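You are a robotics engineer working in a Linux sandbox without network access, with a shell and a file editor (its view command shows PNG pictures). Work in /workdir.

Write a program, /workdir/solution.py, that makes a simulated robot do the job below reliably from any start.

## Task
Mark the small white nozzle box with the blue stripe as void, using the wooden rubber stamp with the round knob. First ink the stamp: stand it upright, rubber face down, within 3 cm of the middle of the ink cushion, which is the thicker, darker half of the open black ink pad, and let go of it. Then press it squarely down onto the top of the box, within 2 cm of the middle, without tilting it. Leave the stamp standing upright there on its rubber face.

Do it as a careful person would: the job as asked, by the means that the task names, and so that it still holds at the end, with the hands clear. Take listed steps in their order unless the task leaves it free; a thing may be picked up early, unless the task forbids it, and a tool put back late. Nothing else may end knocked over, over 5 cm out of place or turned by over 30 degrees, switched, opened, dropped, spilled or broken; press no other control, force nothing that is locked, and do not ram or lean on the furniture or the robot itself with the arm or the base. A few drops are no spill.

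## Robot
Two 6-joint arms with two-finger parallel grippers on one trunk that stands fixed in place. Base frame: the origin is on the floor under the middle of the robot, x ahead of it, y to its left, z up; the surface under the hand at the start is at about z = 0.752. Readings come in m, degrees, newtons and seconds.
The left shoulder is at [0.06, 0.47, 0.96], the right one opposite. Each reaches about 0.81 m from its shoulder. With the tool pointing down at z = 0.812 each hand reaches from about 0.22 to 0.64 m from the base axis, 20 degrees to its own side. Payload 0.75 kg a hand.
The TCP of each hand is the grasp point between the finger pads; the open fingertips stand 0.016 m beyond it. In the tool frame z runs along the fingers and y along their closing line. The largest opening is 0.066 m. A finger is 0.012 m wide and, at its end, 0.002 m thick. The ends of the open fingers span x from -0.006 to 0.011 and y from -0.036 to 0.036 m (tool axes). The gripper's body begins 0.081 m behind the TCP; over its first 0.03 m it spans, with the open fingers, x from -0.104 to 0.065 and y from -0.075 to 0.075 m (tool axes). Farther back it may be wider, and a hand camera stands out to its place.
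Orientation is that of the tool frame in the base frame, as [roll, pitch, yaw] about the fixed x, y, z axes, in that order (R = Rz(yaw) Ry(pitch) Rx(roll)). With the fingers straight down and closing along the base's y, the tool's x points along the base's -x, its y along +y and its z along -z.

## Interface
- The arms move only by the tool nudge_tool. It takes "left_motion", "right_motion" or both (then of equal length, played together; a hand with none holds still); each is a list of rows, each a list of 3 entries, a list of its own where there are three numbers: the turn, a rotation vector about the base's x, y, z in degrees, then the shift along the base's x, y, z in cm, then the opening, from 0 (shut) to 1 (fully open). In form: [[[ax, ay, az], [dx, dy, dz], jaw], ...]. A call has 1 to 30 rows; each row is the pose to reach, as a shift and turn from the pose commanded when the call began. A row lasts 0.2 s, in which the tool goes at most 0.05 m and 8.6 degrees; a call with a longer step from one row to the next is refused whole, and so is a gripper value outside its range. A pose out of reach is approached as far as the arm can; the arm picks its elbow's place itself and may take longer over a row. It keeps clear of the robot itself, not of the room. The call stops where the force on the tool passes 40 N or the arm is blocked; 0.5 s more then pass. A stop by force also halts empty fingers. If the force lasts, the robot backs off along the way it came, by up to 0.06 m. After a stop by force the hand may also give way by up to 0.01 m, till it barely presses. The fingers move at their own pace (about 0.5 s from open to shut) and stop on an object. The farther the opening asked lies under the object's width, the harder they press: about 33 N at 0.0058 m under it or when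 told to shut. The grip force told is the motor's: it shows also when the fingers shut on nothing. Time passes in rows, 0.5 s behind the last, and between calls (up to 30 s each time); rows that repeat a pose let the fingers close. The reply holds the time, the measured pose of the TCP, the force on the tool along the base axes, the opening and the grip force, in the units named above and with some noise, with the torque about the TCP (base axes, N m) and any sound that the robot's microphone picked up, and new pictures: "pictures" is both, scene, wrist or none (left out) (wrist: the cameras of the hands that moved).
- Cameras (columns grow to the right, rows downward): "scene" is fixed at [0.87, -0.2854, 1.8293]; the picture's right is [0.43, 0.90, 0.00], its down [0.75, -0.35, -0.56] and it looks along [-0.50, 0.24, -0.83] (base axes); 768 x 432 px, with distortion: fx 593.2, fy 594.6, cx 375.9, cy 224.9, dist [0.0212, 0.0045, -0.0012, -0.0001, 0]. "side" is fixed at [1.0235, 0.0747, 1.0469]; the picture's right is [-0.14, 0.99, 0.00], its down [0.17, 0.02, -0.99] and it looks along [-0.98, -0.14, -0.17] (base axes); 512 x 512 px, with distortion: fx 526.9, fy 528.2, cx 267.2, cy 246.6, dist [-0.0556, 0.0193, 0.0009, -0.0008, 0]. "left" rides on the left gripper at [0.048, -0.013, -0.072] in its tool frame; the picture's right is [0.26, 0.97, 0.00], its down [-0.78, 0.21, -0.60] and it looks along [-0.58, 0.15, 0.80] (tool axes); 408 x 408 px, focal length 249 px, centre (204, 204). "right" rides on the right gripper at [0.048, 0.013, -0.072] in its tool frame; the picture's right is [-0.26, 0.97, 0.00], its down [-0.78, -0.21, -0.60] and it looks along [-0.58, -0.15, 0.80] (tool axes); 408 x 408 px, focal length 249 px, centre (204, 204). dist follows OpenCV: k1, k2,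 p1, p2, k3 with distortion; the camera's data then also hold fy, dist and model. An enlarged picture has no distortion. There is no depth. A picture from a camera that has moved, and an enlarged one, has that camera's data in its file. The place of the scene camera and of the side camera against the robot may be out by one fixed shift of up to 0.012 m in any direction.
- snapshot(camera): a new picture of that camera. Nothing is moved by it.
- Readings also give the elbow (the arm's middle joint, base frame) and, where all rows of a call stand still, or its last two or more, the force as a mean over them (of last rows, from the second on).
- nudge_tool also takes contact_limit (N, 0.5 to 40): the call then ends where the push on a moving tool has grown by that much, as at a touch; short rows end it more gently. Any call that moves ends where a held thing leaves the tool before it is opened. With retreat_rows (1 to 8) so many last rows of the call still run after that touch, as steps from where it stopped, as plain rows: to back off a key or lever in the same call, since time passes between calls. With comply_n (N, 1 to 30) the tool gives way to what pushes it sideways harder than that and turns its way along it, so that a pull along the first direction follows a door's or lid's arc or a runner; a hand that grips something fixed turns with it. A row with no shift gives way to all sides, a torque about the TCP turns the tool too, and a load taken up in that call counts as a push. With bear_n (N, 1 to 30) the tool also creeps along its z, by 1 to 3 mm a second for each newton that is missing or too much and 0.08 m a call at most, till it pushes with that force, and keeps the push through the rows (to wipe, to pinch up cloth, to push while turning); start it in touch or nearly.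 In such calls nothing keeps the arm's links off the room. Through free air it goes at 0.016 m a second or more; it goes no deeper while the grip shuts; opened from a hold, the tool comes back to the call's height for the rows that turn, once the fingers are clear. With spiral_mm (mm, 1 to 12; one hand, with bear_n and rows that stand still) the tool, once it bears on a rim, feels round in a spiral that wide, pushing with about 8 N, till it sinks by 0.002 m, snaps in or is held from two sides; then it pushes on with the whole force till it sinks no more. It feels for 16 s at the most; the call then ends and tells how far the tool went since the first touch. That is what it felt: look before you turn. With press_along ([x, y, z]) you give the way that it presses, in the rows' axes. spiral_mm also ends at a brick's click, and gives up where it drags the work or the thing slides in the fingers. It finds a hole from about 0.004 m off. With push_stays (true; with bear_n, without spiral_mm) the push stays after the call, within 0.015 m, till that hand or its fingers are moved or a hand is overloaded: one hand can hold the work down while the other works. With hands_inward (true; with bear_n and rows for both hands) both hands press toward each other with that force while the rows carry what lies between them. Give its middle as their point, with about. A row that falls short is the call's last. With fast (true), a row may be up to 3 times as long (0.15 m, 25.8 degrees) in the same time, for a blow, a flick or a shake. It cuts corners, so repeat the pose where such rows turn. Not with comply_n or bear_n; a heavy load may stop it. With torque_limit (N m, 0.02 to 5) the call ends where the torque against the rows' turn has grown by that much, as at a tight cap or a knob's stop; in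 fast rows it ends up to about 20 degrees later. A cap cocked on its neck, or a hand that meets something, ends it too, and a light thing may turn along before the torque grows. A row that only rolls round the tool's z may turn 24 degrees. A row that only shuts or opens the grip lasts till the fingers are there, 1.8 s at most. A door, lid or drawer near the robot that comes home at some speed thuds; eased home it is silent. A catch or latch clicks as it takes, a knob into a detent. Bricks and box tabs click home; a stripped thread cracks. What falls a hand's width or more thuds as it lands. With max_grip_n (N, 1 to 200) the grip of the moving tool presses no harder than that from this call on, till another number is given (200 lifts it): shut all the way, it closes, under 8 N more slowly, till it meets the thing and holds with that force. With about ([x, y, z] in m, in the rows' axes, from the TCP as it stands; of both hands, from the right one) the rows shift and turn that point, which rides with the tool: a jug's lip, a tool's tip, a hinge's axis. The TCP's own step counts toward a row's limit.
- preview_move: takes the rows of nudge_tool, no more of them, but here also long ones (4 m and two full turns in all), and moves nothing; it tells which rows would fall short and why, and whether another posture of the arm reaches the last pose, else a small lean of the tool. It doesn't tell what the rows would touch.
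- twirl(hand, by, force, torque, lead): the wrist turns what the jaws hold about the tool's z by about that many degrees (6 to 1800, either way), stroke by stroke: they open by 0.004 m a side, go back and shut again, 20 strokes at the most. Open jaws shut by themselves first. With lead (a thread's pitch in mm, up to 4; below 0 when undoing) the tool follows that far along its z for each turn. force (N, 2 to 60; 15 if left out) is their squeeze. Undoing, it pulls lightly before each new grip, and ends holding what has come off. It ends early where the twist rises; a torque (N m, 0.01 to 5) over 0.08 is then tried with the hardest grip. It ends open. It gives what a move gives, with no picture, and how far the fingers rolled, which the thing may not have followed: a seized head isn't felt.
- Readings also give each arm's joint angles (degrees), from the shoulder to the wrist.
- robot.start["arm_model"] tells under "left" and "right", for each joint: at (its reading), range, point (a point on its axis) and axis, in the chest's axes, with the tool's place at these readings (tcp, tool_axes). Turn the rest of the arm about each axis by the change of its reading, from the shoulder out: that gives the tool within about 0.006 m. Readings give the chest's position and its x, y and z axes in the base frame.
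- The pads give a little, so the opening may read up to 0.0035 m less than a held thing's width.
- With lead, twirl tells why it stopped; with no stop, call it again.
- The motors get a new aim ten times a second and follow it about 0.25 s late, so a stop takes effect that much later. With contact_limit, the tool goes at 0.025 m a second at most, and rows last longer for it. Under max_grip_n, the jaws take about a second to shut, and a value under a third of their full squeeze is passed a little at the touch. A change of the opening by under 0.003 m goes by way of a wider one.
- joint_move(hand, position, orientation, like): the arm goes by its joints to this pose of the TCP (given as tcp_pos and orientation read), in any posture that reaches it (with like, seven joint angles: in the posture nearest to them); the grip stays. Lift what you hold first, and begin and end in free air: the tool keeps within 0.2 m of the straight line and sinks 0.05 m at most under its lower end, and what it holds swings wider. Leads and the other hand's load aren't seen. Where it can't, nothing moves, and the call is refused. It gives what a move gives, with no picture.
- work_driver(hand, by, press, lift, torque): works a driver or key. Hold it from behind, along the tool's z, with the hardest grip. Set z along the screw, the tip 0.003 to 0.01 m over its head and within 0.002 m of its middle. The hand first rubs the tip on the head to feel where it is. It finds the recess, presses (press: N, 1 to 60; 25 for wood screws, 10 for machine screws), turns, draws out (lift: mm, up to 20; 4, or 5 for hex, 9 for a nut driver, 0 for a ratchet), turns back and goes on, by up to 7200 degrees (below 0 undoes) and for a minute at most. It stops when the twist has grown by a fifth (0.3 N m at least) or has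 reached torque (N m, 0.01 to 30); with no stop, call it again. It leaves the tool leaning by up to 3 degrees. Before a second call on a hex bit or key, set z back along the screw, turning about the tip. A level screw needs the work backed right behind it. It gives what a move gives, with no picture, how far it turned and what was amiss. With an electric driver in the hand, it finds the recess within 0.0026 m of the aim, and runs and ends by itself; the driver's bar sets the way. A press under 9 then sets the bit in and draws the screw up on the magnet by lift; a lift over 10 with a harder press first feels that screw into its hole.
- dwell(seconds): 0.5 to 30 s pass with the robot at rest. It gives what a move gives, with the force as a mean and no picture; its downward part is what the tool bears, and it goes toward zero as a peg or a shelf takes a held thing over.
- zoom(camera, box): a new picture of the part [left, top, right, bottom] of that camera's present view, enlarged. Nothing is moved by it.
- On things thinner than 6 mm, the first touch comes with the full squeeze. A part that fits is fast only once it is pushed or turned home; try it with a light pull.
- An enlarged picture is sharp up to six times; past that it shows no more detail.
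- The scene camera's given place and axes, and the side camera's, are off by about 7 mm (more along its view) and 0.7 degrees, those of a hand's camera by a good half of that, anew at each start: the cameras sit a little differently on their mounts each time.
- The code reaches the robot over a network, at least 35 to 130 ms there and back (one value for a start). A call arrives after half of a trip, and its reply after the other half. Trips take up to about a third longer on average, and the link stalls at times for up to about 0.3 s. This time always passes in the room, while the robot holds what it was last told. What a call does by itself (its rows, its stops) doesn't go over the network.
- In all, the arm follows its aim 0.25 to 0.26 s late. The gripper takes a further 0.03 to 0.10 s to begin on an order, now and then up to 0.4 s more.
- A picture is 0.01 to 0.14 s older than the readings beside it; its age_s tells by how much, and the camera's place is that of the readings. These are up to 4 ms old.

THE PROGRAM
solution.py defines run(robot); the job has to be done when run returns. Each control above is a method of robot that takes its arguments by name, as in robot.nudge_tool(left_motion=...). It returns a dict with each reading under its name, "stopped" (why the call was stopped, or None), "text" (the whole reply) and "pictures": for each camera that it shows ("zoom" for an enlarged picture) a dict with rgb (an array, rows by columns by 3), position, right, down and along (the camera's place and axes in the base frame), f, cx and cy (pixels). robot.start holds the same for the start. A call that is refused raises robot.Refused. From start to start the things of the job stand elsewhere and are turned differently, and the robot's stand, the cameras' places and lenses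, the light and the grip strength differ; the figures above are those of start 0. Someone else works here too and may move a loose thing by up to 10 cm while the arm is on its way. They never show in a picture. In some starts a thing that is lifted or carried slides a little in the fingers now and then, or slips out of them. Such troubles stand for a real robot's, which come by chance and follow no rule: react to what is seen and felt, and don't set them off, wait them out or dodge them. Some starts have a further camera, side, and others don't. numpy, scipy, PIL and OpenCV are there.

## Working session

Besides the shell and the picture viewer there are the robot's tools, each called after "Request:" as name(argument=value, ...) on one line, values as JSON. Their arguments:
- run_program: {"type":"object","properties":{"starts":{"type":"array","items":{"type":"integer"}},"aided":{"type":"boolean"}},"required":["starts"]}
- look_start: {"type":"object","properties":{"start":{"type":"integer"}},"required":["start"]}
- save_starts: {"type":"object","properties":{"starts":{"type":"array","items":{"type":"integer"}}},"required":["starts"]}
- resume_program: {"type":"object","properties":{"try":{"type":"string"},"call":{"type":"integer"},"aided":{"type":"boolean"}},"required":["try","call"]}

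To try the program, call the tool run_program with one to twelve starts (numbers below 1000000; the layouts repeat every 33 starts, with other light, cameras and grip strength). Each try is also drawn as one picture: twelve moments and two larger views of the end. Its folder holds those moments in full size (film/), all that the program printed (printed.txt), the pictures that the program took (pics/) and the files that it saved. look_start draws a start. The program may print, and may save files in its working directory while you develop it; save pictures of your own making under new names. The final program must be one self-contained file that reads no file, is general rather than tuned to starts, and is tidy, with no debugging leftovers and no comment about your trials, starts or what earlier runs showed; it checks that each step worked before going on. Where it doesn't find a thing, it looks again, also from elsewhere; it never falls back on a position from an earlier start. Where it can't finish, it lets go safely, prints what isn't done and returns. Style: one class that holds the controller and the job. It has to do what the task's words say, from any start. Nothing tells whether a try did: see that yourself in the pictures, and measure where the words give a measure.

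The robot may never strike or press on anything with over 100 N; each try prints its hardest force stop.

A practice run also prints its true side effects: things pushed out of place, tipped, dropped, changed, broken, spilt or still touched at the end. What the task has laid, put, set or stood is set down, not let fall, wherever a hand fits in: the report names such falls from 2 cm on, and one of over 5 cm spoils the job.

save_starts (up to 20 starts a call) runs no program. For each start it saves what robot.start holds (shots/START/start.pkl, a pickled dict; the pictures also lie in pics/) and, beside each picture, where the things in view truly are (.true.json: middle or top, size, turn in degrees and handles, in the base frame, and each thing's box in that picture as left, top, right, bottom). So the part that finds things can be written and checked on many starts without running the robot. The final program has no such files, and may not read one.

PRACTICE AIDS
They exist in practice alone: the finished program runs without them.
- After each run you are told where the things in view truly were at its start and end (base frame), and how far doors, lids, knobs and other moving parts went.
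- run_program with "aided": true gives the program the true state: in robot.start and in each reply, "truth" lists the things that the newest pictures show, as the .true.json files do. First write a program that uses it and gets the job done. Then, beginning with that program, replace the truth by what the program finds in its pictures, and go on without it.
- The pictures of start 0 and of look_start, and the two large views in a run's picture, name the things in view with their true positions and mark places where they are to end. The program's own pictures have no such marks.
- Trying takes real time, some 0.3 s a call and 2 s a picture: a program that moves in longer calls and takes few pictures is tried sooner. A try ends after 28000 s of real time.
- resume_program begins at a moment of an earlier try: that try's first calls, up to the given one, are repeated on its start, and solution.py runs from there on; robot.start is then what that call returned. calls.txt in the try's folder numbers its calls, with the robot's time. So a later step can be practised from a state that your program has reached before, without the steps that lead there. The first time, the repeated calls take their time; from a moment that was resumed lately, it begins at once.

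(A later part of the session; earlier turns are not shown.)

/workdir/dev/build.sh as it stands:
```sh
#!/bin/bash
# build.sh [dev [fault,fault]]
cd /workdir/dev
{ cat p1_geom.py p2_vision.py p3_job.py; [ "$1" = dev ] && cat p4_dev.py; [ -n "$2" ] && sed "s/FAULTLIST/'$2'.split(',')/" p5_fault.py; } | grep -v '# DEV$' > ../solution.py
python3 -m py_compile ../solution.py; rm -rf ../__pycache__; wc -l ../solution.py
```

View /workdir/dev/long_runs.png

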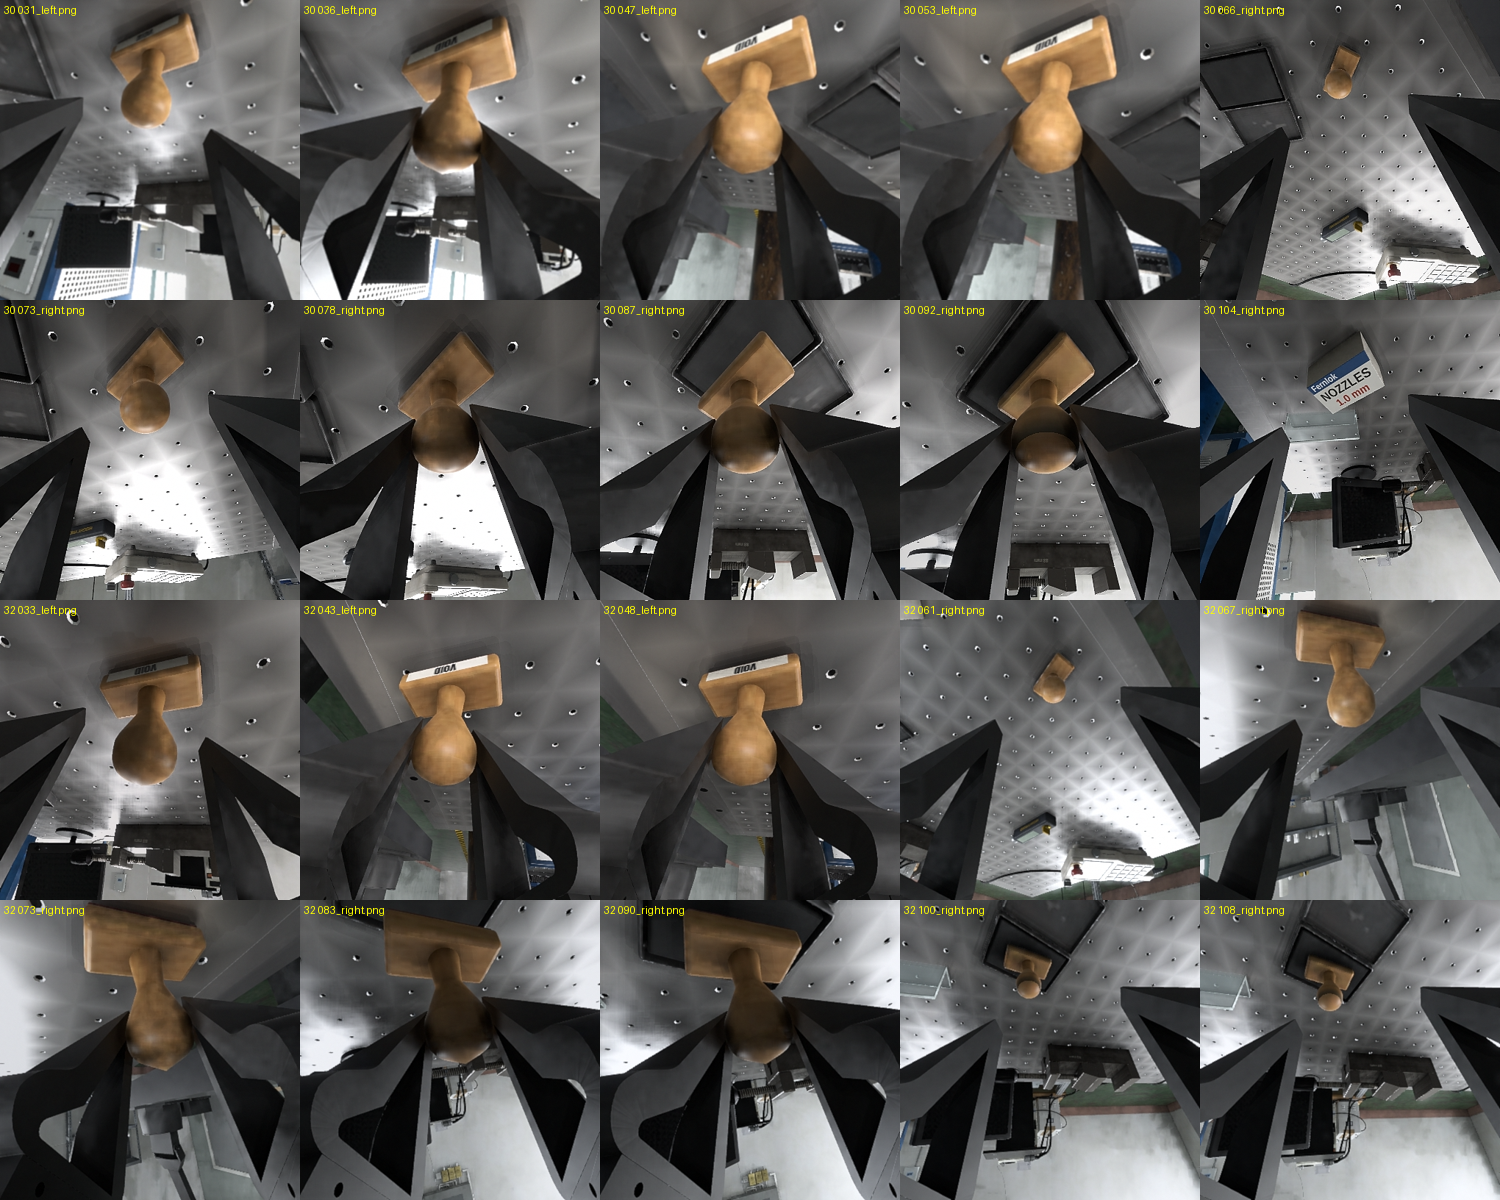

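Request:
run_program(starts=[517590,598735,297253,98551,626616,723857,564406,376320,561136,638344,133704,151399])

```text
start 517590: the program ran to its end; ended at 215 s after 87 calls; force stops 0; side effects: none; picture: runs/036_start517590/film.png
truly, at the start (base frame, m): rubber stamp middle [0.399, 0.079, 0.791], turned -90.0 degrees; ink pad top [0.615, -0.041, 0.766], turned 143.0 degrees; nozzle box middle [0.417, -0.201, 0.777], turned -149.0 degrees; probe switch middle [0.575, 0.22, 0.789], turned to -0.0 degrees (shut 0.0, open 60.0); ink pad middle [0.593, -0.07, 0.76], turned 143.0 degrees; laser height probe middle [0.631, 0.22, 0.767], turned 0.0 degrees; pendant stop button middle [0.561, 0.371, 0.836], slid to 0.0 (shut 0.0, open 0.006); pendant enabling button middle [0.505, 0.395, 0.796], slid to -0.0 (shut 0.0, open 0.003); clear spatter guard middle [0.667, -0.4, 0.787], turned -90.0 degrees
truly, at the end (base frame, m): rubber stamp middle [0.415, -0.203, 0.841], turned 30.0 degrees; ink pad top [0.613, -0.043, 0.766], turned 142.0 degrees; nozzle box middle [0.417, -0.201, 0.777], turned -149.0 degrees; GAS key middle [0.453, 0.529, 0.812], slid to -0.0 (shut 0.0, open 0.002); CLEAR key middle [0.436, 0.551, 0.812], slid to -0.0 (shut 0.0, open 0.002); HOLD key middle [0.471, 0.506, 0.812], slid to -0.0 (shut 0.0, open 0.002); RUN key middle [0.489, 0.484, 0.812], slid to -0.0 (shut 0.0, open 0.002); DEL key middle [0.476, 0.547, 0.812], slid to -0.0 (shut 0.0, open 0.002); HOME key middle [0.459, 0.569, 0.812], slid to -0.0 (shut 0.0, open 0.002); REC key middle [0.494, 0.524, 0.812], slid to -0.0 (shut 0.0, open 0.002); pendant enabling button middle [0.505, 0.395, 0.796], slid to -0.0 (shut 0.0, open 0.003); SPEED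 key middle [0.511, 0.502, 0.812], slid to -0.0 (shut 0.0, open 0.002); pendant stop button middle [0.561, 0.371, 0.836], slid to 0.0 (shut 0.0, open 0.006); Y plus key middle [0.499, 0.564, 0.812], slid to -0.0 (shut 0.0, open 0.002); Z plus key middle [0.482, 0.587, 0.812], slid to -0.0 (shut 0.0, open 0.002); X plus key middle [0.517, 0.542, 0.812], slid to -0.0 (shut 0.0, open 0.002)
truly, parts that move: probe switch turns from 0 (shut) to 60 (open) degrees: -0 at the start, -0 to -0 on the way, -0 at the end; pendant stop button slides from 0 (shut) to 6 (open) mm: 0 at the start, 0 to 0 on the way, 0 at the end; pendant enabling button slides from 0 (shut) to 3 (open) mm: -0 at the start, -0 to -0 on the way, -0 at the end; GAS key slides from 0 (shut) to 2 (open) mm: -0 at the start, -0 to -0 on the way, -0 at the end; CLEAR key slides from 0 (shut) to 2 (open) mm: -0 at the start, -0 to -0 on the way, -0 at the end; HOLD key slides from 0 (shut) to 2 (open) mm: -0 at the start, -0 to -0 on the way, -0 at the end; RUN key slides from 0 (shut) to 2 (open) mm: -0 at the start, -0 to -0 on the way, -0 at the end; DEL key slides from 0 (shut) to 2 (open) mm: -0 at the start, -0 to -0 on the way, -0 at the end

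start 598735: the program ran to its end; ended at 179 s after 81 calls; force stops 0; side effects: none; picture: runs/036_start598735/film.png
truly, at the start (base frame, m): rubber stamp middle [0.339, 0.198, 0.791], turned -90.0 degrees; ink pad top [0.499, -0.023, 0.766], turned -37.0 degrees; nozzle box middle [0.416, -0.146, 0.777], turned -169.0 degrees; probe switch middle [0.418, 0.27, 0.789], turned to -0.0 degrees (shut 0.0, open 60.0); laser height probe middle [0.474, 0.27, 0.767], turned 0.0 degrees; ink pad middle [0.521, 0.006, 0.76], turned -37.0 degrees
truly, at the end (base frame, m): rubber stamp middle [0.433, -0.145, 0.841], turned -180.0 degrees; ink pad top [0.499, -0.023, 0.766], turned -37.0 degrees; nozzle box middle [0.416, -0.146, 0.777], turned -169.0 degrees; probe switch middle [0.418, 0.27, 0.789], turned to -0.0 degrees (shut 0.0, open 60.0); GAS key middle [0.503, 0.579, 0.812], slid to -0.0 (shut 0.0, open 0.002); CLEAR key middle [0.486, 0.601, 0.812], slid to -0.0 (shut 0.0, open 0.002); HOLD key middle [0.521, 0.556, 0.812], slid to -0.0 (shut 0.0, open 0.002); RUN key middle [0.539, 0.534, 0.812], slid to -0.0 (shut 0.0, open 0.002); laser height probe middle [0.474, 0.27, 0.767], turned 0.0 degrees; pendant enabling button middle [0.555, 0.445, 0.796], slid to -0.0 (shut 0.0, open 0.003); DEL key middle [0.526, 0.597, 0.812], slid to -0.0 (shut 0.0, open 0.002); HOME key middle [0.509, 0.619, 0.812], slid to -0.0 (shut 0.0, open 0.002); REC key middle [0.544, 0.574, 0.812], slid to -0.0 (shut 0.0, open 0.002); SPEED key middle [0.561, 0.552, 0.812], slid to -0.0 (shut 0.0, open 0.002); pendant stop button middle [0.611, 0.421, 0.836], slid to 0.0 (shut 0.0, open 0.006); Y plus key middle [0.549, 0.614, 0.812], slid to -0.0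 (shut 0.0, open 0.002)
truly, parts that move: probe switch turns from 0 (shut) to 60 (open) degrees: -0 at the start, -0 to -0 on the way, -0 at the end; GAS key slides from 0 (shut) to 2 (open) mm: -0 at the start, -0 to -0 on the way, -0 at the end; HOLD key slides from 0 (shut) to 2 (open) mm: -0 at the start, -0 to -0 on the way, -0 at the end; CLEAR key slides from 0 (shut) to 2 (open) mm: -0 at the start, -0 to -0 on the way, -0 at the end; RUN key slides from 0 (shut) to 2 (open) mm: -0 at the start, -0 to -0 on the way, -0 at the end; pendant enabling button slides from 0 (shut) to 3 (open) mm: -0 at the start, -0 to -0 on the way, -0 at the end; DEL key slides from 0 (shut) to 2 (open) mm: -0 at the start, -0 to -0 on the way, -0 at the end; REC key slides from 0 (shut) to 2 (open) mm: -0 at the start, -0 to -0 on the way, -0 at the end

start 297253: the program ran to its end; ended at 173 s after 78 calls; force stops 0; side effects: none; picture: runs/036_start297253/film.png
truly, at the start (base frame, m): rubber stamp middle [0.268, 0.161, 0.791], turned -90.0 degrees; ink pad top [0.522, -0.119, 0.766], turned 92.0 degrees; nozzle box middle [0.363, -0.264, 0.777], turned -34.0 degrees; ink pad middle [0.486, -0.12, 0.76], turned 92.0 degrees; clear spatter guard middle [0.667, -0.4, 0.787], turned -90.0 degrees; probe switch middle [0.44, 0.308, 0.789], turned to -0.0 degrees (shut 0.0, open 60.0); laser height probe middle [0.495, 0.308, 0.767], turned 0.0 degrees
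truly, at the end (base frame, m): rubber stamp middle [0.362, -0.263, 0.841], turned -44.0 degrees; ink pad top [0.522, -0.119, 0.766], turned 92.0 degrees; nozzle box middle [0.363, -0.264, 0.777], turned -34.0 degrees; probe switch middle [0.44, 0.308, 0.789], turned to -0.0 degrees (shut 0.0, open 60.0); laser height probe middle [0.495, 0.308, 0.767], turned 0.0 degrees; clear spatter guard middle [0.667, -0.4, 0.787], turned -90.0 degrees
truly, parts that move: probe switch turns from 0 (shut) to 60 (open) degrees: -0 at the start, -0 to -0 on the way, -0 at the end; pendant enabling button slides from 0 (shut) to 3 (open) mm: -0 at the start, -0 to -0 on the way, -0 at the end; MOTOR key slides from 0 (shut) to 2 (open) mm: -0 at the start, -0 to -0 on the way, -0 at the end; vise screw turns from 0 (shut) to 360 (open) degrees: 0 at the start, 0 to 0 on the way, 0 at the end; vise jaw slides from -70 (shut) to 36 (open) mm: 0 at the start, 0 to 0 on the way, 0 at the end; GAS key slides from 0 (shut) to 2 (open) mm: -0 at the start, -0 to -0 on the way, -0 at the end; HOLD key slides from 0 (shut) to 2 (open) mm: -0 at the start, -0 to -0 on the way, -0 at the end; CLEAR key slides from 0 (shut) to 2 (open) mm: -0 at the start, -0 to -0 on the way, -0 at the end

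start 98551: the program ran to its end; ended at 149 s after 71 calls; force stops 0; side effects: none; picture: runs/036_start98551/film.png
truly, at the start (base frame, m): rubber stamp middle [0.27, 0.142, 0.791], turned -90.0 degrees; ink pad top [0.378, -0.079, 0.766], turned 110.0 degrees; nozzle box middle [0.21, -0.271, 0.777], turned -88.0 degrees; probe switch middle [0.244, 0.22, 0.789], turned to -0.0 degrees (shut 0.0, open 60.0); laser height probe middle [0.3, 0.22, 0.767], turned 0.0 degrees; clear spatter guard middle [0.667, -0.4, 0.787], turned -90.0 degrees; ink pad middle [0.344, -0.091, 0.76], turned 110.0 degrees; pendant stop button middle [0.56, 0.371, 0.836], slid to 0.0 (shut 0.0, open 0.006); monitor power button middle [0.845, -0.366, 0.81], slid to -0.0 (shut 0.0, open 0.002); pendant enabling button middle [0.505, 0.395, 0.796], slid to -0.0 (shut 0.0, open 0.003)
truly, at the end (base frame, m): rubber stamp middle [0.21, -0.272, 0.841], turned -89.0 degrees; ink pad top [0.378, -0.079, 0.766], turned 110.0 degrees; nozzle box middle [0.21, -0.271, 0.777], turned -88.0 degrees; GAS key middle [0.453, 0.529, 0.812], slid to -0.0 (shut 0.0, open 0.002); CLEAR key middle [0.436, 0.551, 0.812], slid to -0.0 (shut 0.0, open 0.002); HOLD key middle [0.471, 0.506, 0.812], slid to -0.0 (shut 0.0, open 0.002); RUN key middle [0.488, 0.484, 0.812], slid to -0.0 (shut 0.0, open 0.002); DEL key middle [0.476, 0.547, 0.812], slid to -0.0 (shut 0.0, open 0.002); HOME key middle [0.459, 0.569, 0.812], slid to -0.0 (shut 0.0, open 0.002); REC key middle [0.494, 0.524, 0.812], slid to -0.0 (shut 0.0, open 0.002); pendant enabling button middle [0.505, 0.395, 0.796], slid to -0.0 (shut 0.0, open 0.003); SPEED key middle [0.511, 0.502, 0.812], slid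 to -0.0 (shut 0.0, open 0.002); probe switch middle [0.244, 0.22, 0.789], turned to -0.0 degrees (shut 0.0, open 60.0); pendant stop button middle [0.56, 0.371, 0.836], slid to 0.0 (shut 0.0, open 0.006); Z plus key middle [0.481, 0.587, 0.812], slid to -0.0 (shut 0.0, open 0.002); laser height probe middle [0.3, 0.22, 0.767], turned 0.0 degrees
truly, parts that move: probe switch turns from 0 (shut) to 60 (open) degrees: -0 at the start, -0 to -0 on the way, -0 at the end; pendant stop button slides from 0 (shut) to 6 (open) mm: 0 at the start, 0 to 0 on the way, 0 at the end; monitor power button slides from 0 (shut) to 2 (open) mm: -0 at the start, -0 to -0 on the way, -0 at the end; pendant enabling button slides from 0 (shut) to 3 (open) mm: -0 at the start, -0 to -0 on the way, -0 at the end; GAS key slides from 0 (shut) to 2 (open) mm: -0 at the start, -0 to -0 on the way, -0 at the end; CLEAR key slides from 0 (shut) to 2 (open) mm: -0 at the start, -0 to -0 on the way, -0 at the end; HOLD key slides from 0 (shut) to 2 (open) mm: -0 at the start, -0 to -0 on the way, -0 at the end; RUN key slides from 0 (shut) to 2 (open) mm: -0 at the start, -0 to -0 on the way, -0 at the end

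start 626616: the program ran to its end; ended at 188 s after 79 calls; force stops 0; side effects: none; picture: runs/036_start626616/film.png
truly, at the start (base frame, m): rubber stamp middle [0.301, 0.033, 0.791], turned -90.0 degrees; ink pad top [0.444, 0.099, 0.766], turned 169.0 degrees; nozzle box middle [0.397, -0.279, 0.777], turned -84.0 degrees; probe switch middle [0.351, 0.27, 0.789], turned to -0.0 degrees (shut 0.0, open 60.0); ink pad middle [0.437, 0.064, 0.76], turned 169.0 degrees; laser height probe middle [0.407, 0.27, 0.767], turned 0.0 degrees; pendant stop button middle [0.561, 0.421, 0.836], slid to 0.0 (shut 0.0, open 0.006); pendant enabling button middle [0.505, 0.445, 0.796], slid to -0.0 (shut 0.0, open 0.003)
truly, at the end (base frame, m): rubber stamp middle [0.394, -0.282, 0.841], turned 94.0 degrees; ink pad top [0.444, 0.099, 0.766], turned 169.0 degrees; nozzle box middle [0.397, -0.279, 0.777], turned -84.0 degrees; probe switch middle [0.351, 0.27, 0.789], turned to -0.0 degrees (shut 0.0, open 60.0); HOLD key middle [0.471, 0.556, 0.812], slid to -0.0 (shut 0.0, open 0.002); RUN key middle [0.489, 0.534, 0.812], slid to -0.0 (shut 0.0, open 0.002); GAS key middle [0.453, 0.579, 0.812], slid to -0.0 (shut 0.0, open 0.002); pendant enabling button middle [0.505, 0.445, 0.796], slid to -0.0 (shut 0.0, open 0.003); CLEAR key middle [0.436, 0.601, 0.812], slid to -0.0 (shut 0.0, open 0.002); laser height probe middle [0.407, 0.27, 0.767], turned 0.0 degrees; pendant stop button middle [0.561, 0.421, 0.836], slid to 0.0 (shut 0.0, open 0.006); REC key middle [0.494, 0.574, 0.812], slid to -0.0 (shut 0.0, open 0.002); SPEED key middle [0.511, 0.552, 0.812], slid to -0.0 (shut 0.0, open 0.002); DEL key middle [0.476, 0.597, 0.812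], slid to -0.0 (shut 0.0, open 0.002); HOME key middle [0.459, 0.619, 0.812], slid to -0.0 (shut 0.0, open 0.002); X plus key middle [0.517, 0.592, 0.812], slid to -0.0 (shut 0.0, open 0.002)
truly, parts that move: probe switch turns from 0 (shut) to 60 (open) degrees: -0 at the start, -0 to -0 on the way, -0 at the end; pendant stop button slides from 0 (shut) to 6 (open) mm: 0 at the start, 0 to 0 on the way, 0 at the end; pendant enabling button slides from 0 (shut) to 3 (open) mm: -0 at the start, -0 to -0 on the way, -0 at the end; HOLD key slides from 0 (shut) to 2 (open) mm: -0 at the start, -0 to -0 on the way, -0 at the end; RUN key slides from 0 (shut) to 2 (open) mm: -0 at the start, -0 to -0 on the way, -0 at the end; GAS key slides from 0 (shut) to 2 (open) mm: -0 at the start, -0 to -0 on the way, -0 at the end; CLEAR key slides from 0 (shut) to 2 (open) mm: -0 at the start, -0 to -0 on the way, -0 at the end; REC key slides from 0 (shut) to 2 (open) mm: -0 at the start, -0 to -0 on the way, -0 at the end

start 723857: the program ran to its end; ended at 146 s after 71 calls; force stops 0; side effects: none; picture: runs/036_start723857/film.png
truly, at the start (base frame, m): rubber stamp middle [0.342, -0.037, 0.791], turned -90.0 degrees; ink pad top [0.484, -0.118, 0.766], turned -110.0 degrees; nozzle box middle [0.295, -0.247, 0.777], turned 94.0 degrees; probe switch middle [0.44, 0.181, 0.789], turned to -0.0 degrees (shut 0.0, open 60.0); laser height probe middle [0.496, 0.181, 0.767], turned 0.0 degrees; ink pad middle [0.518, -0.13, 0.76], turned -110.0 degrees; clear spatter guard middle [0.667, -0.4, 0.787], turned -90.0 degrees; pendant enabling button middle [0.505, 0.395, 0.796], slid to -0.0 (shut 0.0, open 0.003)
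truly, at the end (base frame, m): rubber stamp middle [0.296, -0.245, 0.841], turned -95.0 degrees; ink pad top [0.484, -0.118, 0.766], turned -110.0 degrees; nozzle box middle [0.295, -0.247, 0.777], turned 94.0 degrees; pendant enabling button middle [0.505, 0.395, 0.796], slid to -0.0 (shut 0.0, open 0.003); teach pendant middle [0.506, 0.538, 0.785], turned -142.0 degrees; probe switch middle [0.44, 0.181, 0.789], turned to -0.0 degrees (shut 0.0, open 60.0); pendant mode switch middle [0.651, 0.438, 0.826], turned to 0.0 degrees (shut 0.0, open 60.0); laser height probe middle [0.496, 0.181, 0.767], turned 0.0 degrees
truly, parts that move: probe switch turns from 0 (shut) to 60 (open) degrees: -0 at the start, -0 to -0 on the way, -0 at the end; pendant enabling button slides from 0 (shut) to 3 (open) mm: -0 at the start, -0 to -0 on the way, -0 at the end; pendant mode switch turns from 0 (shut) to 60 (open) degrees: 0 at the start, 0 to 0 on the way, 0 at the end; GAS key slides from 0 (shut) to 2 (open) mm: -0 at the start, -0 to -0 on the way, -0 at the end; CLEAR key slides from 0 (shut) to 2 (open) mm: -0 at the start, -0 to -0 on the way, -0 at the end; HOLD key slides from 0 (shut) to 2 (open) mm: -0 at the start, -0 to -0 on the way, -0 at the end; RUN key slides from 0 (shut) to 2 (open) mm: -0 at the start, -0 to -0 on the way, -0 at the end; DEL key slides from 0 (shut) to 2 (open) mm: -0 at the start, -0 to -0 on the way, -0 at the end

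start 564406: the program ran to its end; ended at 211 s after 83 calls; force stops 0; side effects: none; picture: runs/036_start564406/film.png
truly, at the start (base frame, m): rubber stamp middle [0.576, 0.029, 0.791], turned -90.0 degrees; ink pad top [0.447, -0.022, 0.766], turned -168.0 degrees; nozzle box middle [0.53, -0.267, 0.777], turned -16.0 degrees; ink pad middle [0.455, -0.057, 0.76], turned -168.0 degrees; probe switch middle [0.56, 0.22, 0.789], turned to -0.0 degrees (shut 0.0, open 60.0); laser height probe middle [0.616, 0.22, 0.767], turned 0.0 degrees; clear spatter guard middle [0.667, -0.4, 0.787], turned -90.0 degrees
truly, at the end (base frame, m): rubber stamp middle [0.526, -0.268, 0.841], turned 175.0 degrees; ink pad top [0.447, -0.022, 0.766], turned -168.0 degrees; nozzle box middle [0.53, -0.267, 0.777], turned -16.0 degrees; probe switch middle [0.56, 0.22, 0.789], turned to -0.0 degrees (shut 0.0, open 60.0)
truly, parts that move: probe switch turns from 0 (shut) to 60 (open) degrees: -0 at the start, -0 to -0 on the way, -0 at the end; pendant stop button slides from 0 (shut) to 6 (open) mm: 0 at the start, 0 to 0 on the way, 0 at the end; pendant mode switch turns from 0 (shut) to 60 (open) degrees: 0 at the start, 0 to 0 on the way, 0 at the end; vise jaw slides from -70 (shut) to 36 (open) mm: 0 at the start, 0 to 0 on the way, 0 at the end; GAS key slides from 0 (shut) to 2 (open) mm: -0 at the start, -0 to -0 on the way, -0 at the end; CLEAR key slides from 0 (shut) to 2 (open) mm: -0 at the start, -0 to -0 on the way, -0 at the end; HOLD key slides from 0 (shut) to 2 (open) mm: -0 at the start, -0 to -0 on the way, -0 at the end; RUN key slides from 0 (shut) to 2 (open) mm: -0 at the start, -0 to -0 on the way, -0 at the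 end

start 376320: the program ran to its end; ended at 162 s after 76 calls; force stops 0; side effects: none; picture: runs/036_start376320/film.png
truly, at the start (base frame, m): rubber stamp middle [0.313, 0.129, 0.791], turned -90.0 degrees; ink pad top [0.445, -0.05, 0.766], turned 31.0 degrees; nozzle box middle [0.434, -0.182, 0.777], turned -28.0 degrees; probe switch middle [0.397, 0.27, 0.789], turned to -0.0 degrees (shut 0.0, open 60.0); ink pad middle [0.426, -0.019, 0.76], turned 31.0 degrees; laser height probe middle [0.452, 0.27, 0.767], turned 0.0 degrees
truly, at the end (base frame, m): rubber stamp middle [0.432, -0.185, 0.841], turned 161.0 degrees; ink pad top [0.445, -0.05, 0.766], turned 31.0 degrees; nozzle box middle [0.434, -0.182, 0.777], turned -28.0 degrees; probe switch middle [0.397, 0.27, 0.789], turned to -0.0 degrees (shut 0.0, open 60.0); laser height probe middle [0.452, 0.27, 0.767], turned 0.0 degrees; CLEAR key middle [0.586, 0.601, 0.812], slid to -0.0 (shut 0.0, open 0.002); GAS key middle [0.603, 0.579, 0.812], slid to -0.0 (shut 0.0, open 0.002); HOLD key middle [0.621, 0.556, 0.812], slid to -0.0 (shut 0.0, open 0.002); RUN key middle [0.638, 0.534, 0.812], slid to -0.0 (shut 0.0, open 0.002); pendant enabling button middle [0.655, 0.445, 0.796], slid to -0.0 (shut 0.0, open 0.003); HOME key middle [0.609, 0.619, 0.812], slid to -0.0 (shut 0.0, open 0.002); DEL key middle [0.626, 0.597, 0.812], slid to -0.0 (shut 0.0, open 0.002); REC key middle [0.644, 0.574, 0.812], slid to -0.0 (shut 0.0, open 0.002)
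truly, parts that move: probe switch turns from 0 (shut) to 60 (open) degrees: -0 at the start, -0 to -0 on the way, -0 at the end; CLEAR key slides from 0 (shut) to 2 (open) mm: -0 at the start, -0 to -0 on the way, -0 at the end; GAS key slides from 0 (shut) to 2 (open) mm: -0 at the start, -0 to -0 on the way, -0 at the end; HOLD key slides from 0 (shut) to 2 (open) mm: -0 at the start, -0 to -0 on the way, -0 at the end; RUN key slides from 0 (shut) to 2 (open) mm: -0 at the start, -0 to -0 on the way, -0 at the end; pendant enabling button slides from 0 (shut) to 3 (open) mm: -0 at the start, -0 to -0 on the way, -0 at the end; HOME key slides from 0 (shut) to 2 (open) mm: -0 at the start, -0 to -0 on the way, -0 at the end; DEL key slides from 0 (shut) to 2 (open) mm: -0 at the start, -0 to -0 on the way, -0 at the end

start 561136: the program ran to its end; ended at 220 s after 104 calls; force stops 0; side effects: none; picture: runs/036_start561136/film.png
truly, at the start (base frame, m): rubber stamp middle [0.313, 0.189, 0.791], turned -90.0 degrees; ink pad top [0.53, -0.071, 0.766], turned 52.0 degrees; nozzle box middle [0.411, -0.289, 0.777], turned -75.0 degrees; probe switch middle [0.39, 0.22, 0.789], turned to -0.0 degrees (shut 0.0, open 60.0); laser height probe middle [0.446, 0.22, 0.767], turned 0.0 degrees; ink pad middle [0.502, -0.048, 0.76], turned 52.0 degrees
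truly, at the end (base frame, m): rubber stamp middle [0.412, -0.289, 0.841], turned -76.0 degrees; ink pad top [0.531, -0.071, 0.766], turned 52.0 degrees; nozzle box middle [0.411, -0.289, 0.777], turned -75.0 degrees; probe switch middle [0.39, 0.22, 0.789], turned to -0.0 degrees (shut 0.0, open 60.0); CLEAR key middle [0.536, 0.551, 0.812], slid to -0.0 (shut 0.0, open 0.002); GAS key middle [0.553, 0.529, 0.812], slid to -0.0 (shut 0.0, open 0.002); HOLD key middle [0.571, 0.506, 0.812], slid to -0.0 (shut 0.0, open 0.002); RUN key middle [0.589, 0.484, 0.812], slid to -0.0 (shut 0.0, open 0.002); HOME key middle [0.559, 0.569, 0.812], slid to -0.0 (shut 0.0, open 0.002); laser height probe middle [0.446, 0.22, 0.767], turned 0.0 degrees; DEL key middle [0.576, 0.547, 0.812], slid to -0.0 (shut 0.0, open 0.002); REC key middle [0.594, 0.524, 0.812], slid to -0.0 (shut 0.0, open 0.002); pendant enabling button middle [0.605, 0.395, 0.796], slid to -0.0 (shut 0.0, open 0.003); SPEED key middle [0.611, 0.502, 0.812], slid to -0.0 (shut 0.0, open 0.002); Z plus key middle [0.582, 0.587, 0.812], slid to -0.0 (shut 0.0, open 0.002); Y plus key middle [0.599, 0.564, 0.812], slid to -0.0 (shut 0.0, open 0.002)
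truly, parts that move: probe switch turns from 0 (shut) to 60 (open) degrees: -0 at the start, -0 to -0 on the way, -0 at the end; CLEAR key slides from 0 (shut) to 2 (open) mm: -0 at the start, -0 to -0 on the way, -0 at the end; GAS key slides from 0 (shut) to 2 (open) mm: -0 at the start, -0 to -0 on the way, -0 at the end; HOLD key slides from 0 (shut) to 2 (open) mm: -0 at the start, -0 to -0 on the way, -0 at the end; RUN key slides from 0 (shut) to 2 (open) mm: -0 at the start, -0 to -0 on the way, -0 at the end; HOME key slides from 0 (shut) to 2 (open) mm: -0 at the start, -0 to -0 on the way, -0 at the end; DEL key slides from 0 (shut) to 2 (open) mm: -0 at the start, -0 to -0 on the way, -0 at the end; REC key slides from 0 (shut) to 2 (open) mm: -0 at the start, -0 to -0 on the way, -0 at the end

start 638344: the program ran to its end; ended at 164 s after 74 calls; force stops 0; side effects: none; picture: runs/036_start638344/film.png
truly, at the start (base frame, m): rubber stamp middle [0.283, 0.005, 0.791], turned -90.0 degrees; ink pad top [0.55, -0.062, 0.766], turned 115.0 degrees; nozzle box middle [0.302, -0.35, 0.777], turned -124.0 degrees; probe switch middle [0.44, 0.19, 0.789], turned to -0.0 degrees (shut 0.0, open 60.0); laser height probe middle [0.495, 0.19, 0.767], turned 0.0 degrees; ink pad middle [0.517, -0.077, 0.76], turned 115.0 degrees; clear spatter guard middle [0.667, -0.4, 0.787], turned -90.0 degrees; pendant stop button middle [0.56, 0.371, 0.836], slid to 0.0 (shut 0.0, open 0.006); pendant enabling button middle [0.505, 0.395, 0.796], slid to -0.0 (shut 0.0, open 0.003)
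truly, at the end (base frame, m): rubber stamp middle [0.302, -0.354, 0.841], turned -124.0 degrees; ink pad top [0.55, -0.061, 0.766], turned 115.0 degrees; nozzle box middle [0.302, -0.35, 0.777], turned -124.0 degrees; GAS key middle [0.453, 0.529, 0.812], slid to -0.0 (shut 0.0, open 0.002); CLEAR key middle [0.436, 0.551, 0.812], slid to -0.0 (shut 0.0, open 0.002); HOLD key middle [0.471, 0.506, 0.812], slid to -0.0 (shut 0.0, open 0.002); RUN key middle [0.488, 0.484, 0.812], slid to -0.0 (shut 0.0, open 0.002); pendant enabling button middle [0.505, 0.395, 0.796], slid to -0.0 (shut 0.0, open 0.003); pendant stop button middle [0.56, 0.371, 0.836], slid to 0.0 (shut 0.0, open 0.006); teach pendant middle [0.506, 0.539, 0.785], turned -142.0 degrees; probe switch middle [0.44, 0.19, 0.789], turned to -0.0 degrees (shut 0.0, open 60.0); laser height probe middle [0.495, 0.19, 0.767], turned 0.0 degrees; pendant mode switch middle [0.651, 0.438, 0.826], turned to 0.0 degrees (shut 0.0, open 60.0)
truly, parts that move: probe switch turns from 0 (shut) to 60 (open) degrees: -0 at the start, -0 to -0 on the way, -0 at the end; pendant stop button slides from 0 (shut) to 6 (open) mm: 0 at the start, 0 to 0 on the way, 0 at the end; pendant enabling button slides from 0 (shut) to 3 (open) mm: -0 at the start, -0 to -0 on the way, -0 at the end; GAS key slides from 0 (shut) to 2 (open) mm: -0 at the start, -0 to -0 on the way, -0 at the end; CLEAR key slides from 0 (shut) to 2 (open) mm: -0 at the start, -0 to -0 on the way, -0 at the end; HOLD key slides from 0 (shut) to 2 (open) mm: -0 at the start, -0 to -0 on the way, -0 at the end; RUN key slides from 0 (shut) to 2 (open) mm: -0 at the start, -0 to -0 on the way, -0 at the end; pendant mode switch turns from 0 (shut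) to 60 (open) degrees: 0 at the start, 0 to 0 on the way, 0 at the end

start 133704: the program ran to its end; ended at 177 s after 78 calls; force stops 0; side effects: none; picture: runs/036_start133704/film.png
truly, at the start (base frame, m): rubber stamp middle [0.313, 0.129, 0.791], turned -90.0 degrees; ink pad top [0.445, -0.05, 0.766], turned 31.0 degrees; nozzle box middle [0.434, -0.182, 0.777], turned -28.0 degrees; probe switch middle [0.397, 0.27, 0.789], turned to -0.0 degrees (shut 0.0, open 60.0); ink pad middle [0.426, -0.019, 0.76], turned 31.0 degrees; laser height probe middle [0.453, 0.27, 0.767], turned 0.0 degrees
truly, at the end (base frame, m): rubber stamp middle [0.434, -0.182, 0.841], turned 160.0 degrees; ink pad top [0.445, -0.05, 0.766], turned 31.0 degrees; nozzle box middle [0.434, -0.182, 0.777], turned -28.0 degrees; probe switch middle [0.397, 0.27, 0.789], turned to -0.0 degrees (shut 0.0, open 60.0); laser height probe middle [0.453, 0.27, 0.767], turned 0.0 degrees
truly, parts that move: probe switch turns from 0 (shut) to 60 (open) degrees: -0 at the start, -0 to -0 on the way, -0 at the end; RUN key slides from 0 (shut) to 2 (open) mm: -0 at the start, -0 to -0 on the way, -0 at the end; pendant enabling button slides from 0 (shut) to 3 (open) mm: -0 at the start, -0 to -0 on the way, -0 at the end; REC key slides from 0 (shut) to 2 (open) mm: -0 at the start, -0 to -0 on the way, -0 at the end

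start 151399: the program ran to its end; ended at 159 s after 72 calls; force stops 0; side effects: none; picture: runs/036_start151399/film.png
truly, at the start (base frame, m): rubber stamp middle [0.241, 0.189, 0.791], turned -90.0 degrees; ink pad top [0.388, -0.042, 0.766], turned 89.0 degrees; nozzle box middle [0.36, -0.199, 0.777], turned 5.0 degrees; ink pad middle [0.352, -0.041, 0.76], turned 89.0 degrees; probe switch middle [0.26, 0.27, 0.789], turned to -0.0 degrees (shut 0.0, open 60.0); laser height probe middle [0.316, 0.27, 0.767], turned 0.0 degrees; clear spatter guard middle [0.667, -0.35, 0.787], turned -90.0 degrees; pendant stop button middle [0.561, 0.421, 0.836], slid to 0.0 (shut 0.0, open 0.006); pendant enabling button middle [0.505, 0.445, 0.796], slid to -0.0 (shut 0.0, open 0.003)
truly, at the end (base frame, m): rubber stamp middle [0.361, -0.2, 0.841], turned -165.0 degrees; ink pad top [0.388, -0.042, 0.766], turned 89.0 degrees; nozzle box middle [0.36, -0.199, 0.777], turned 5.0 degrees; probe switch middle [0.26, 0.27, 0.789], turned to -0.0 degrees (shut 0.0, open 60.0); HOLD key middle [0.471, 0.556, 0.812], slid to -0.0 (shut 0.0, open 0.002); GAS key middle [0.453, 0.579, 0.812], slid to -0.0 (shut 0.0, open 0.002); RUN key middle [0.489, 0.534, 0.812], slid to -0.0 (shut 0.0, open 0.002); laser height probe middle [0.316, 0.27, 0.767], turned 0.0 degrees; CLEAR key middle [0.436, 0.601, 0.812], slid to -0.0 (shut 0.0, open 0.002); pendant enabling button middle [0.505, 0.445, 0.796], slid to -0.0 (shut 0.0, open 0.003); pendant stop button middle [0.561, 0.421, 0.836], slid to 0.0 (shut 0.0, open 0.006); REC key middle [0.494, 0.574, 0.812], slid to -0.0 (shut 0.0, open 0.002); DEL key middle [0.476, 0.597, 0.812], slid to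 -0.0 (shut 0.0, open 0.002); SPEED key middle [0.511, 0.552, 0.812], slid to -0.0 (shut 0.0, open 0.002); HOME key middle [0.459, 0.619, 0.812], slid to -0.0 (shut 0.0, open 0.002); X plus key middle [0.517, 0.592, 0.812], slid to -0.0 (shut 0.0, open 0.002)
truly, parts that move: probe switch turns from 0 (shut) to 60 (open) degrees: -0 at the start, -0 to -0 on the way, -0 at the end; pendant stop button slides from 0 (shut) to 6 (open) mm: 0 at the start, 0 to 0 on the way, 0 at the end; pendant enabling button slides from 0 (shut) to 3 (open) mm: -0 at the start, -0 to -0 on the way, -0 at the end; HOLD key slides from 0 (shut) to 2 (open) mm: -0 at the start, -0 to -0 on the way, -0 at the end; RUN key slides from 0 (shut) to 2 (open) mm: -0 at the start, -0 to -0 on the way, -0 at the end; GAS key slides from 0 (shut) to 2 (open) mm: -0 at the start, -0 to -0 on the way, -0 at the end; CLEAR key slides from 0 (shut) to 2 (open) mm: -0 at the start, -0 to -0 on the way, -0 at the end; REC key slides from 0 (shut) to 2 (open) mm: -0 at the start, -0 to -0 on the way, -0 at the end
```

```bash
cd /workdir/dev; for d in ../runs/036_*; do echo "$(basename $d): $(cat $d/printed.txt)"; done; ls ../runs/036_start598735/pics/*.png | xargs -n1 basename | tr '\n' ' '; python3 - <<'E'
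from PIL import Image, ImageDraw
import glob,os
fs=[f for f in sorted(glob.glob('../runs/036_start598735/pics/*.png'))]
z=max(i for i,f in enumerate(fs) if 'zoom' in f); fs=[f for f in fs[z+1:]]; fs=fs[:1]+fs[-7:]
S=Image.new('RGB',(4*408,2*408))
for i,f in enumerate(fs):
    im=Image.open(f).convert('RGB'); ImageDraw.Draw(im).text((4,4),os.path.basename(f),fill=(255,255,0)); S.paste(im,(i%4*408,i//4*408))
S.save('off17.png')
E
```

```text
036_start133704: 
036_start151399: 
036_start297253: 
036_start376320: 
036_start517590: 
036_start561136: 
036_start564406: 
036_start598735: 
036_start626616: 
036_start638344: 
036_start723857: 
036_start98551: 
000_left.png 000_right.png 000_scene.png 000_side.png 001_zoom.png 005_zoom.png 008_right.png 011_zoom.png 014_left.png 019_left.png 024_left.png 030_left.png 032_left.png 039_left.png 043_left.png 047_left.png 050_left.png 061_right.png 064_zoom.png 067_right.png 069_right.png 073_right.png 076_right.png 080_right.png 082_right.png 088_right.png 092_right.png 094_right.png 097_right.png 103_right.png 
```

View /workdir/dev/off17.png

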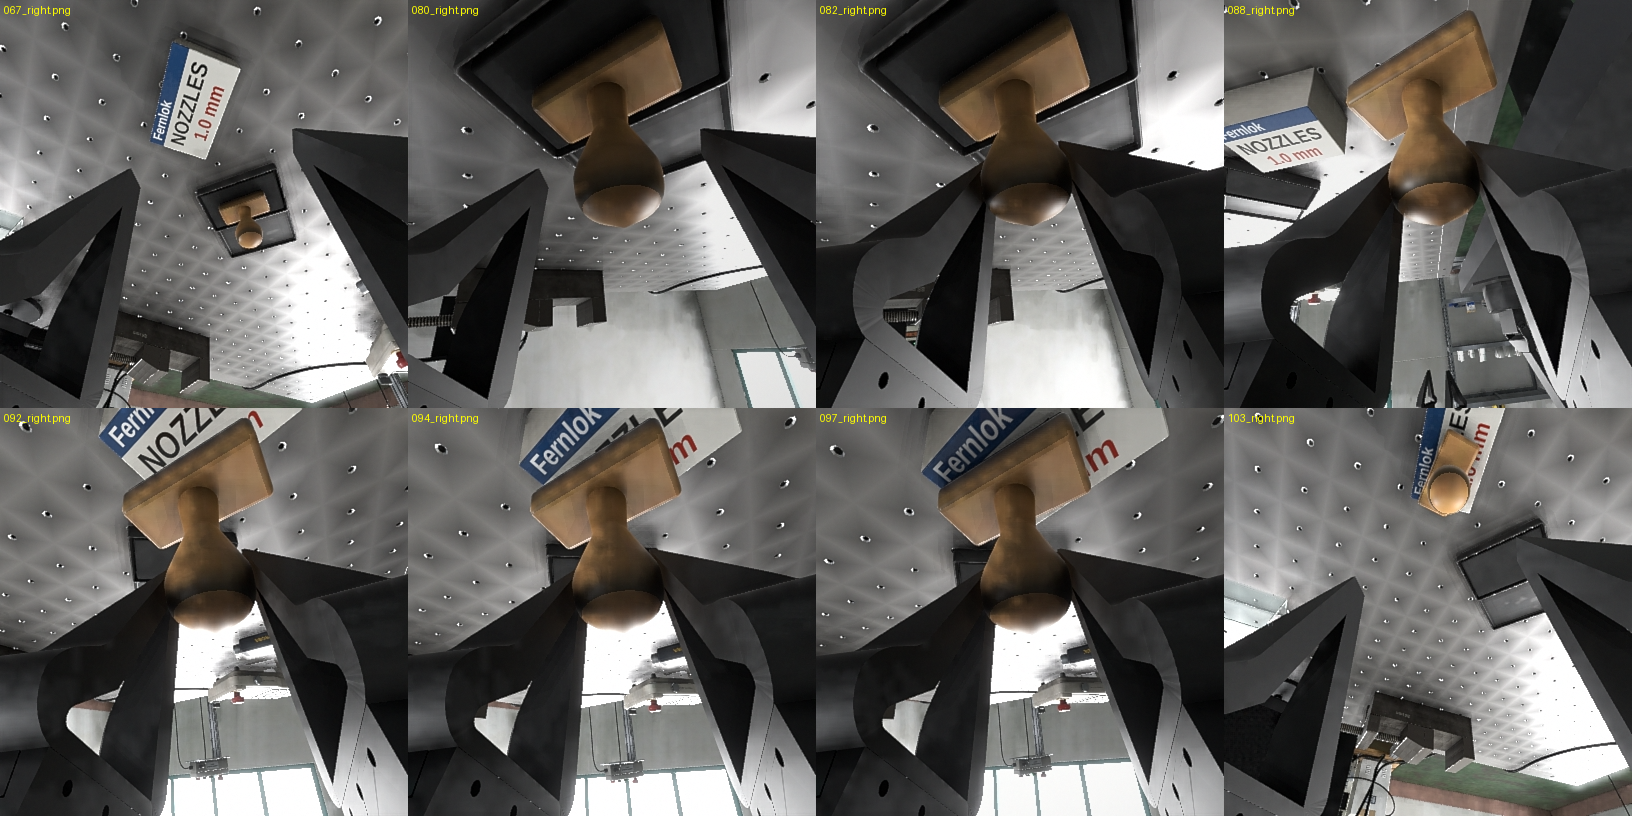

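```bash
cd /workdir; dev/build.sh dev
```

```text
1274 ../solution.py
```

Request:
run_program(starts=[598735], aided=true)

```text
start 598735: the program ran to its end; ended at 239 s after 113 calls; force stops 0; side effects: none; picture: runs/037_start598735/film.png
truly, at the start (base frame, m): rubber stamp middle [0.339, 0.198, 0.791], turned -90.0 degrees; ink pad top [0.499, -0.023, 0.766], turned -37.0 degrees; nozzle box middle [0.416, -0.146, 0.777], turned -169.0 degrees; probe switch middle [0.418, 0.27, 0.789], turned to -0.0 degrees (shut 0.0, open 60.0); laser height probe middle [0.474, 0.27, 0.767], turned 0.0 degrees; ink pad middle [0.521, 0.006, 0.76], turned -37.0 degrees
truly, at the end (base frame, m): rubber stamp middle [0.416, -0.145, 0.841], turned -170.0 degrees; ink pad top [0.499, -0.023, 0.766], turned -37.0 degrees; nozzle box middle [0.416, -0.146, 0.777], turned -169.0 degrees; probe switch middle [0.418, 0.27, 0.789], turned to -0.0 degrees (shut 0.0, open 60.0); GAS key middle [0.503, 0.579, 0.812], slid to -0.0 (shut 0.0, open 0.002); CLEAR key middle [0.486, 0.601, 0.812], slid to -0.0 (shut 0.0, open 0.002); HOLD key middle [0.521, 0.556, 0.812], slid to -0.0 (shut 0.0, open 0.002); RUN key middle [0.539, 0.534, 0.812], slid to -0.0 (shut 0.0, open 0.002); laser height probe middle [0.474, 0.27, 0.767], turned 0.0 degrees; pendant enabling button middle [0.555, 0.445, 0.796], slid to -0.0 (shut 0.0, open 0.003); DEL key middle [0.526, 0.597, 0.812], slid to -0.0 (shut 0.0, open 0.002); HOME key middle [0.509, 0.619, 0.812], slid to -0.0 (shut 0.0, open 0.002); REC key middle [0.544, 0.574, 0.812], slid to -0.0 (shut 0.0, open 0.002); SPEED key middle [0.561, 0.552, 0.812], slid to -0.0 (shut 0.0, open 0.002); pendant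 stop button middle [0.611, 0.421, 0.836], slid to 0.0 (shut 0.0, open 0.006); Y plus key middle [0.549, 0.614, 0.812], slid to -0.0 (shut 0.0, open 0.002)
truly, parts that move: probe switch turns from 0 (shut) to 60 (open) degrees: -0 at the start, -0 to -0 on the way, -0 at the end; GAS key slides from 0 (shut) to 2 (open) mm: -0 at the start, -0 to -0 on the way, -0 at the end; CLEAR key slides from 0 (shut) to 2 (open) mm: -0 at the start, -0 to -0 on the way, -0 at the end; HOLD key slides from 0 (shut) to 2 (open) mm: -0 at the start, -0 to -0 on the way, -0 at the end; RUN key slides from 0 (shut) to 2 (open) mm: -0 at the start, -0 to -0 on the way, -0 at the end; pendant enabling button slides from 0 (shut) to 3 (open) mm: -0 at the start, -0 to -0 on the way, -0 at the end; DEL key slides from 0 (shut) to 2 (open) mm: -0 at the start, -0 to -0 on the way, -0 at the end; HOME key slides from 0 (shut) to 2 (open) mm: -0 at the start, -0 to -0 on the way, -0 at the end
Setback: the stamp does not stand on the middle of the nozzle box
calls 113 views 39 cpu 46
```

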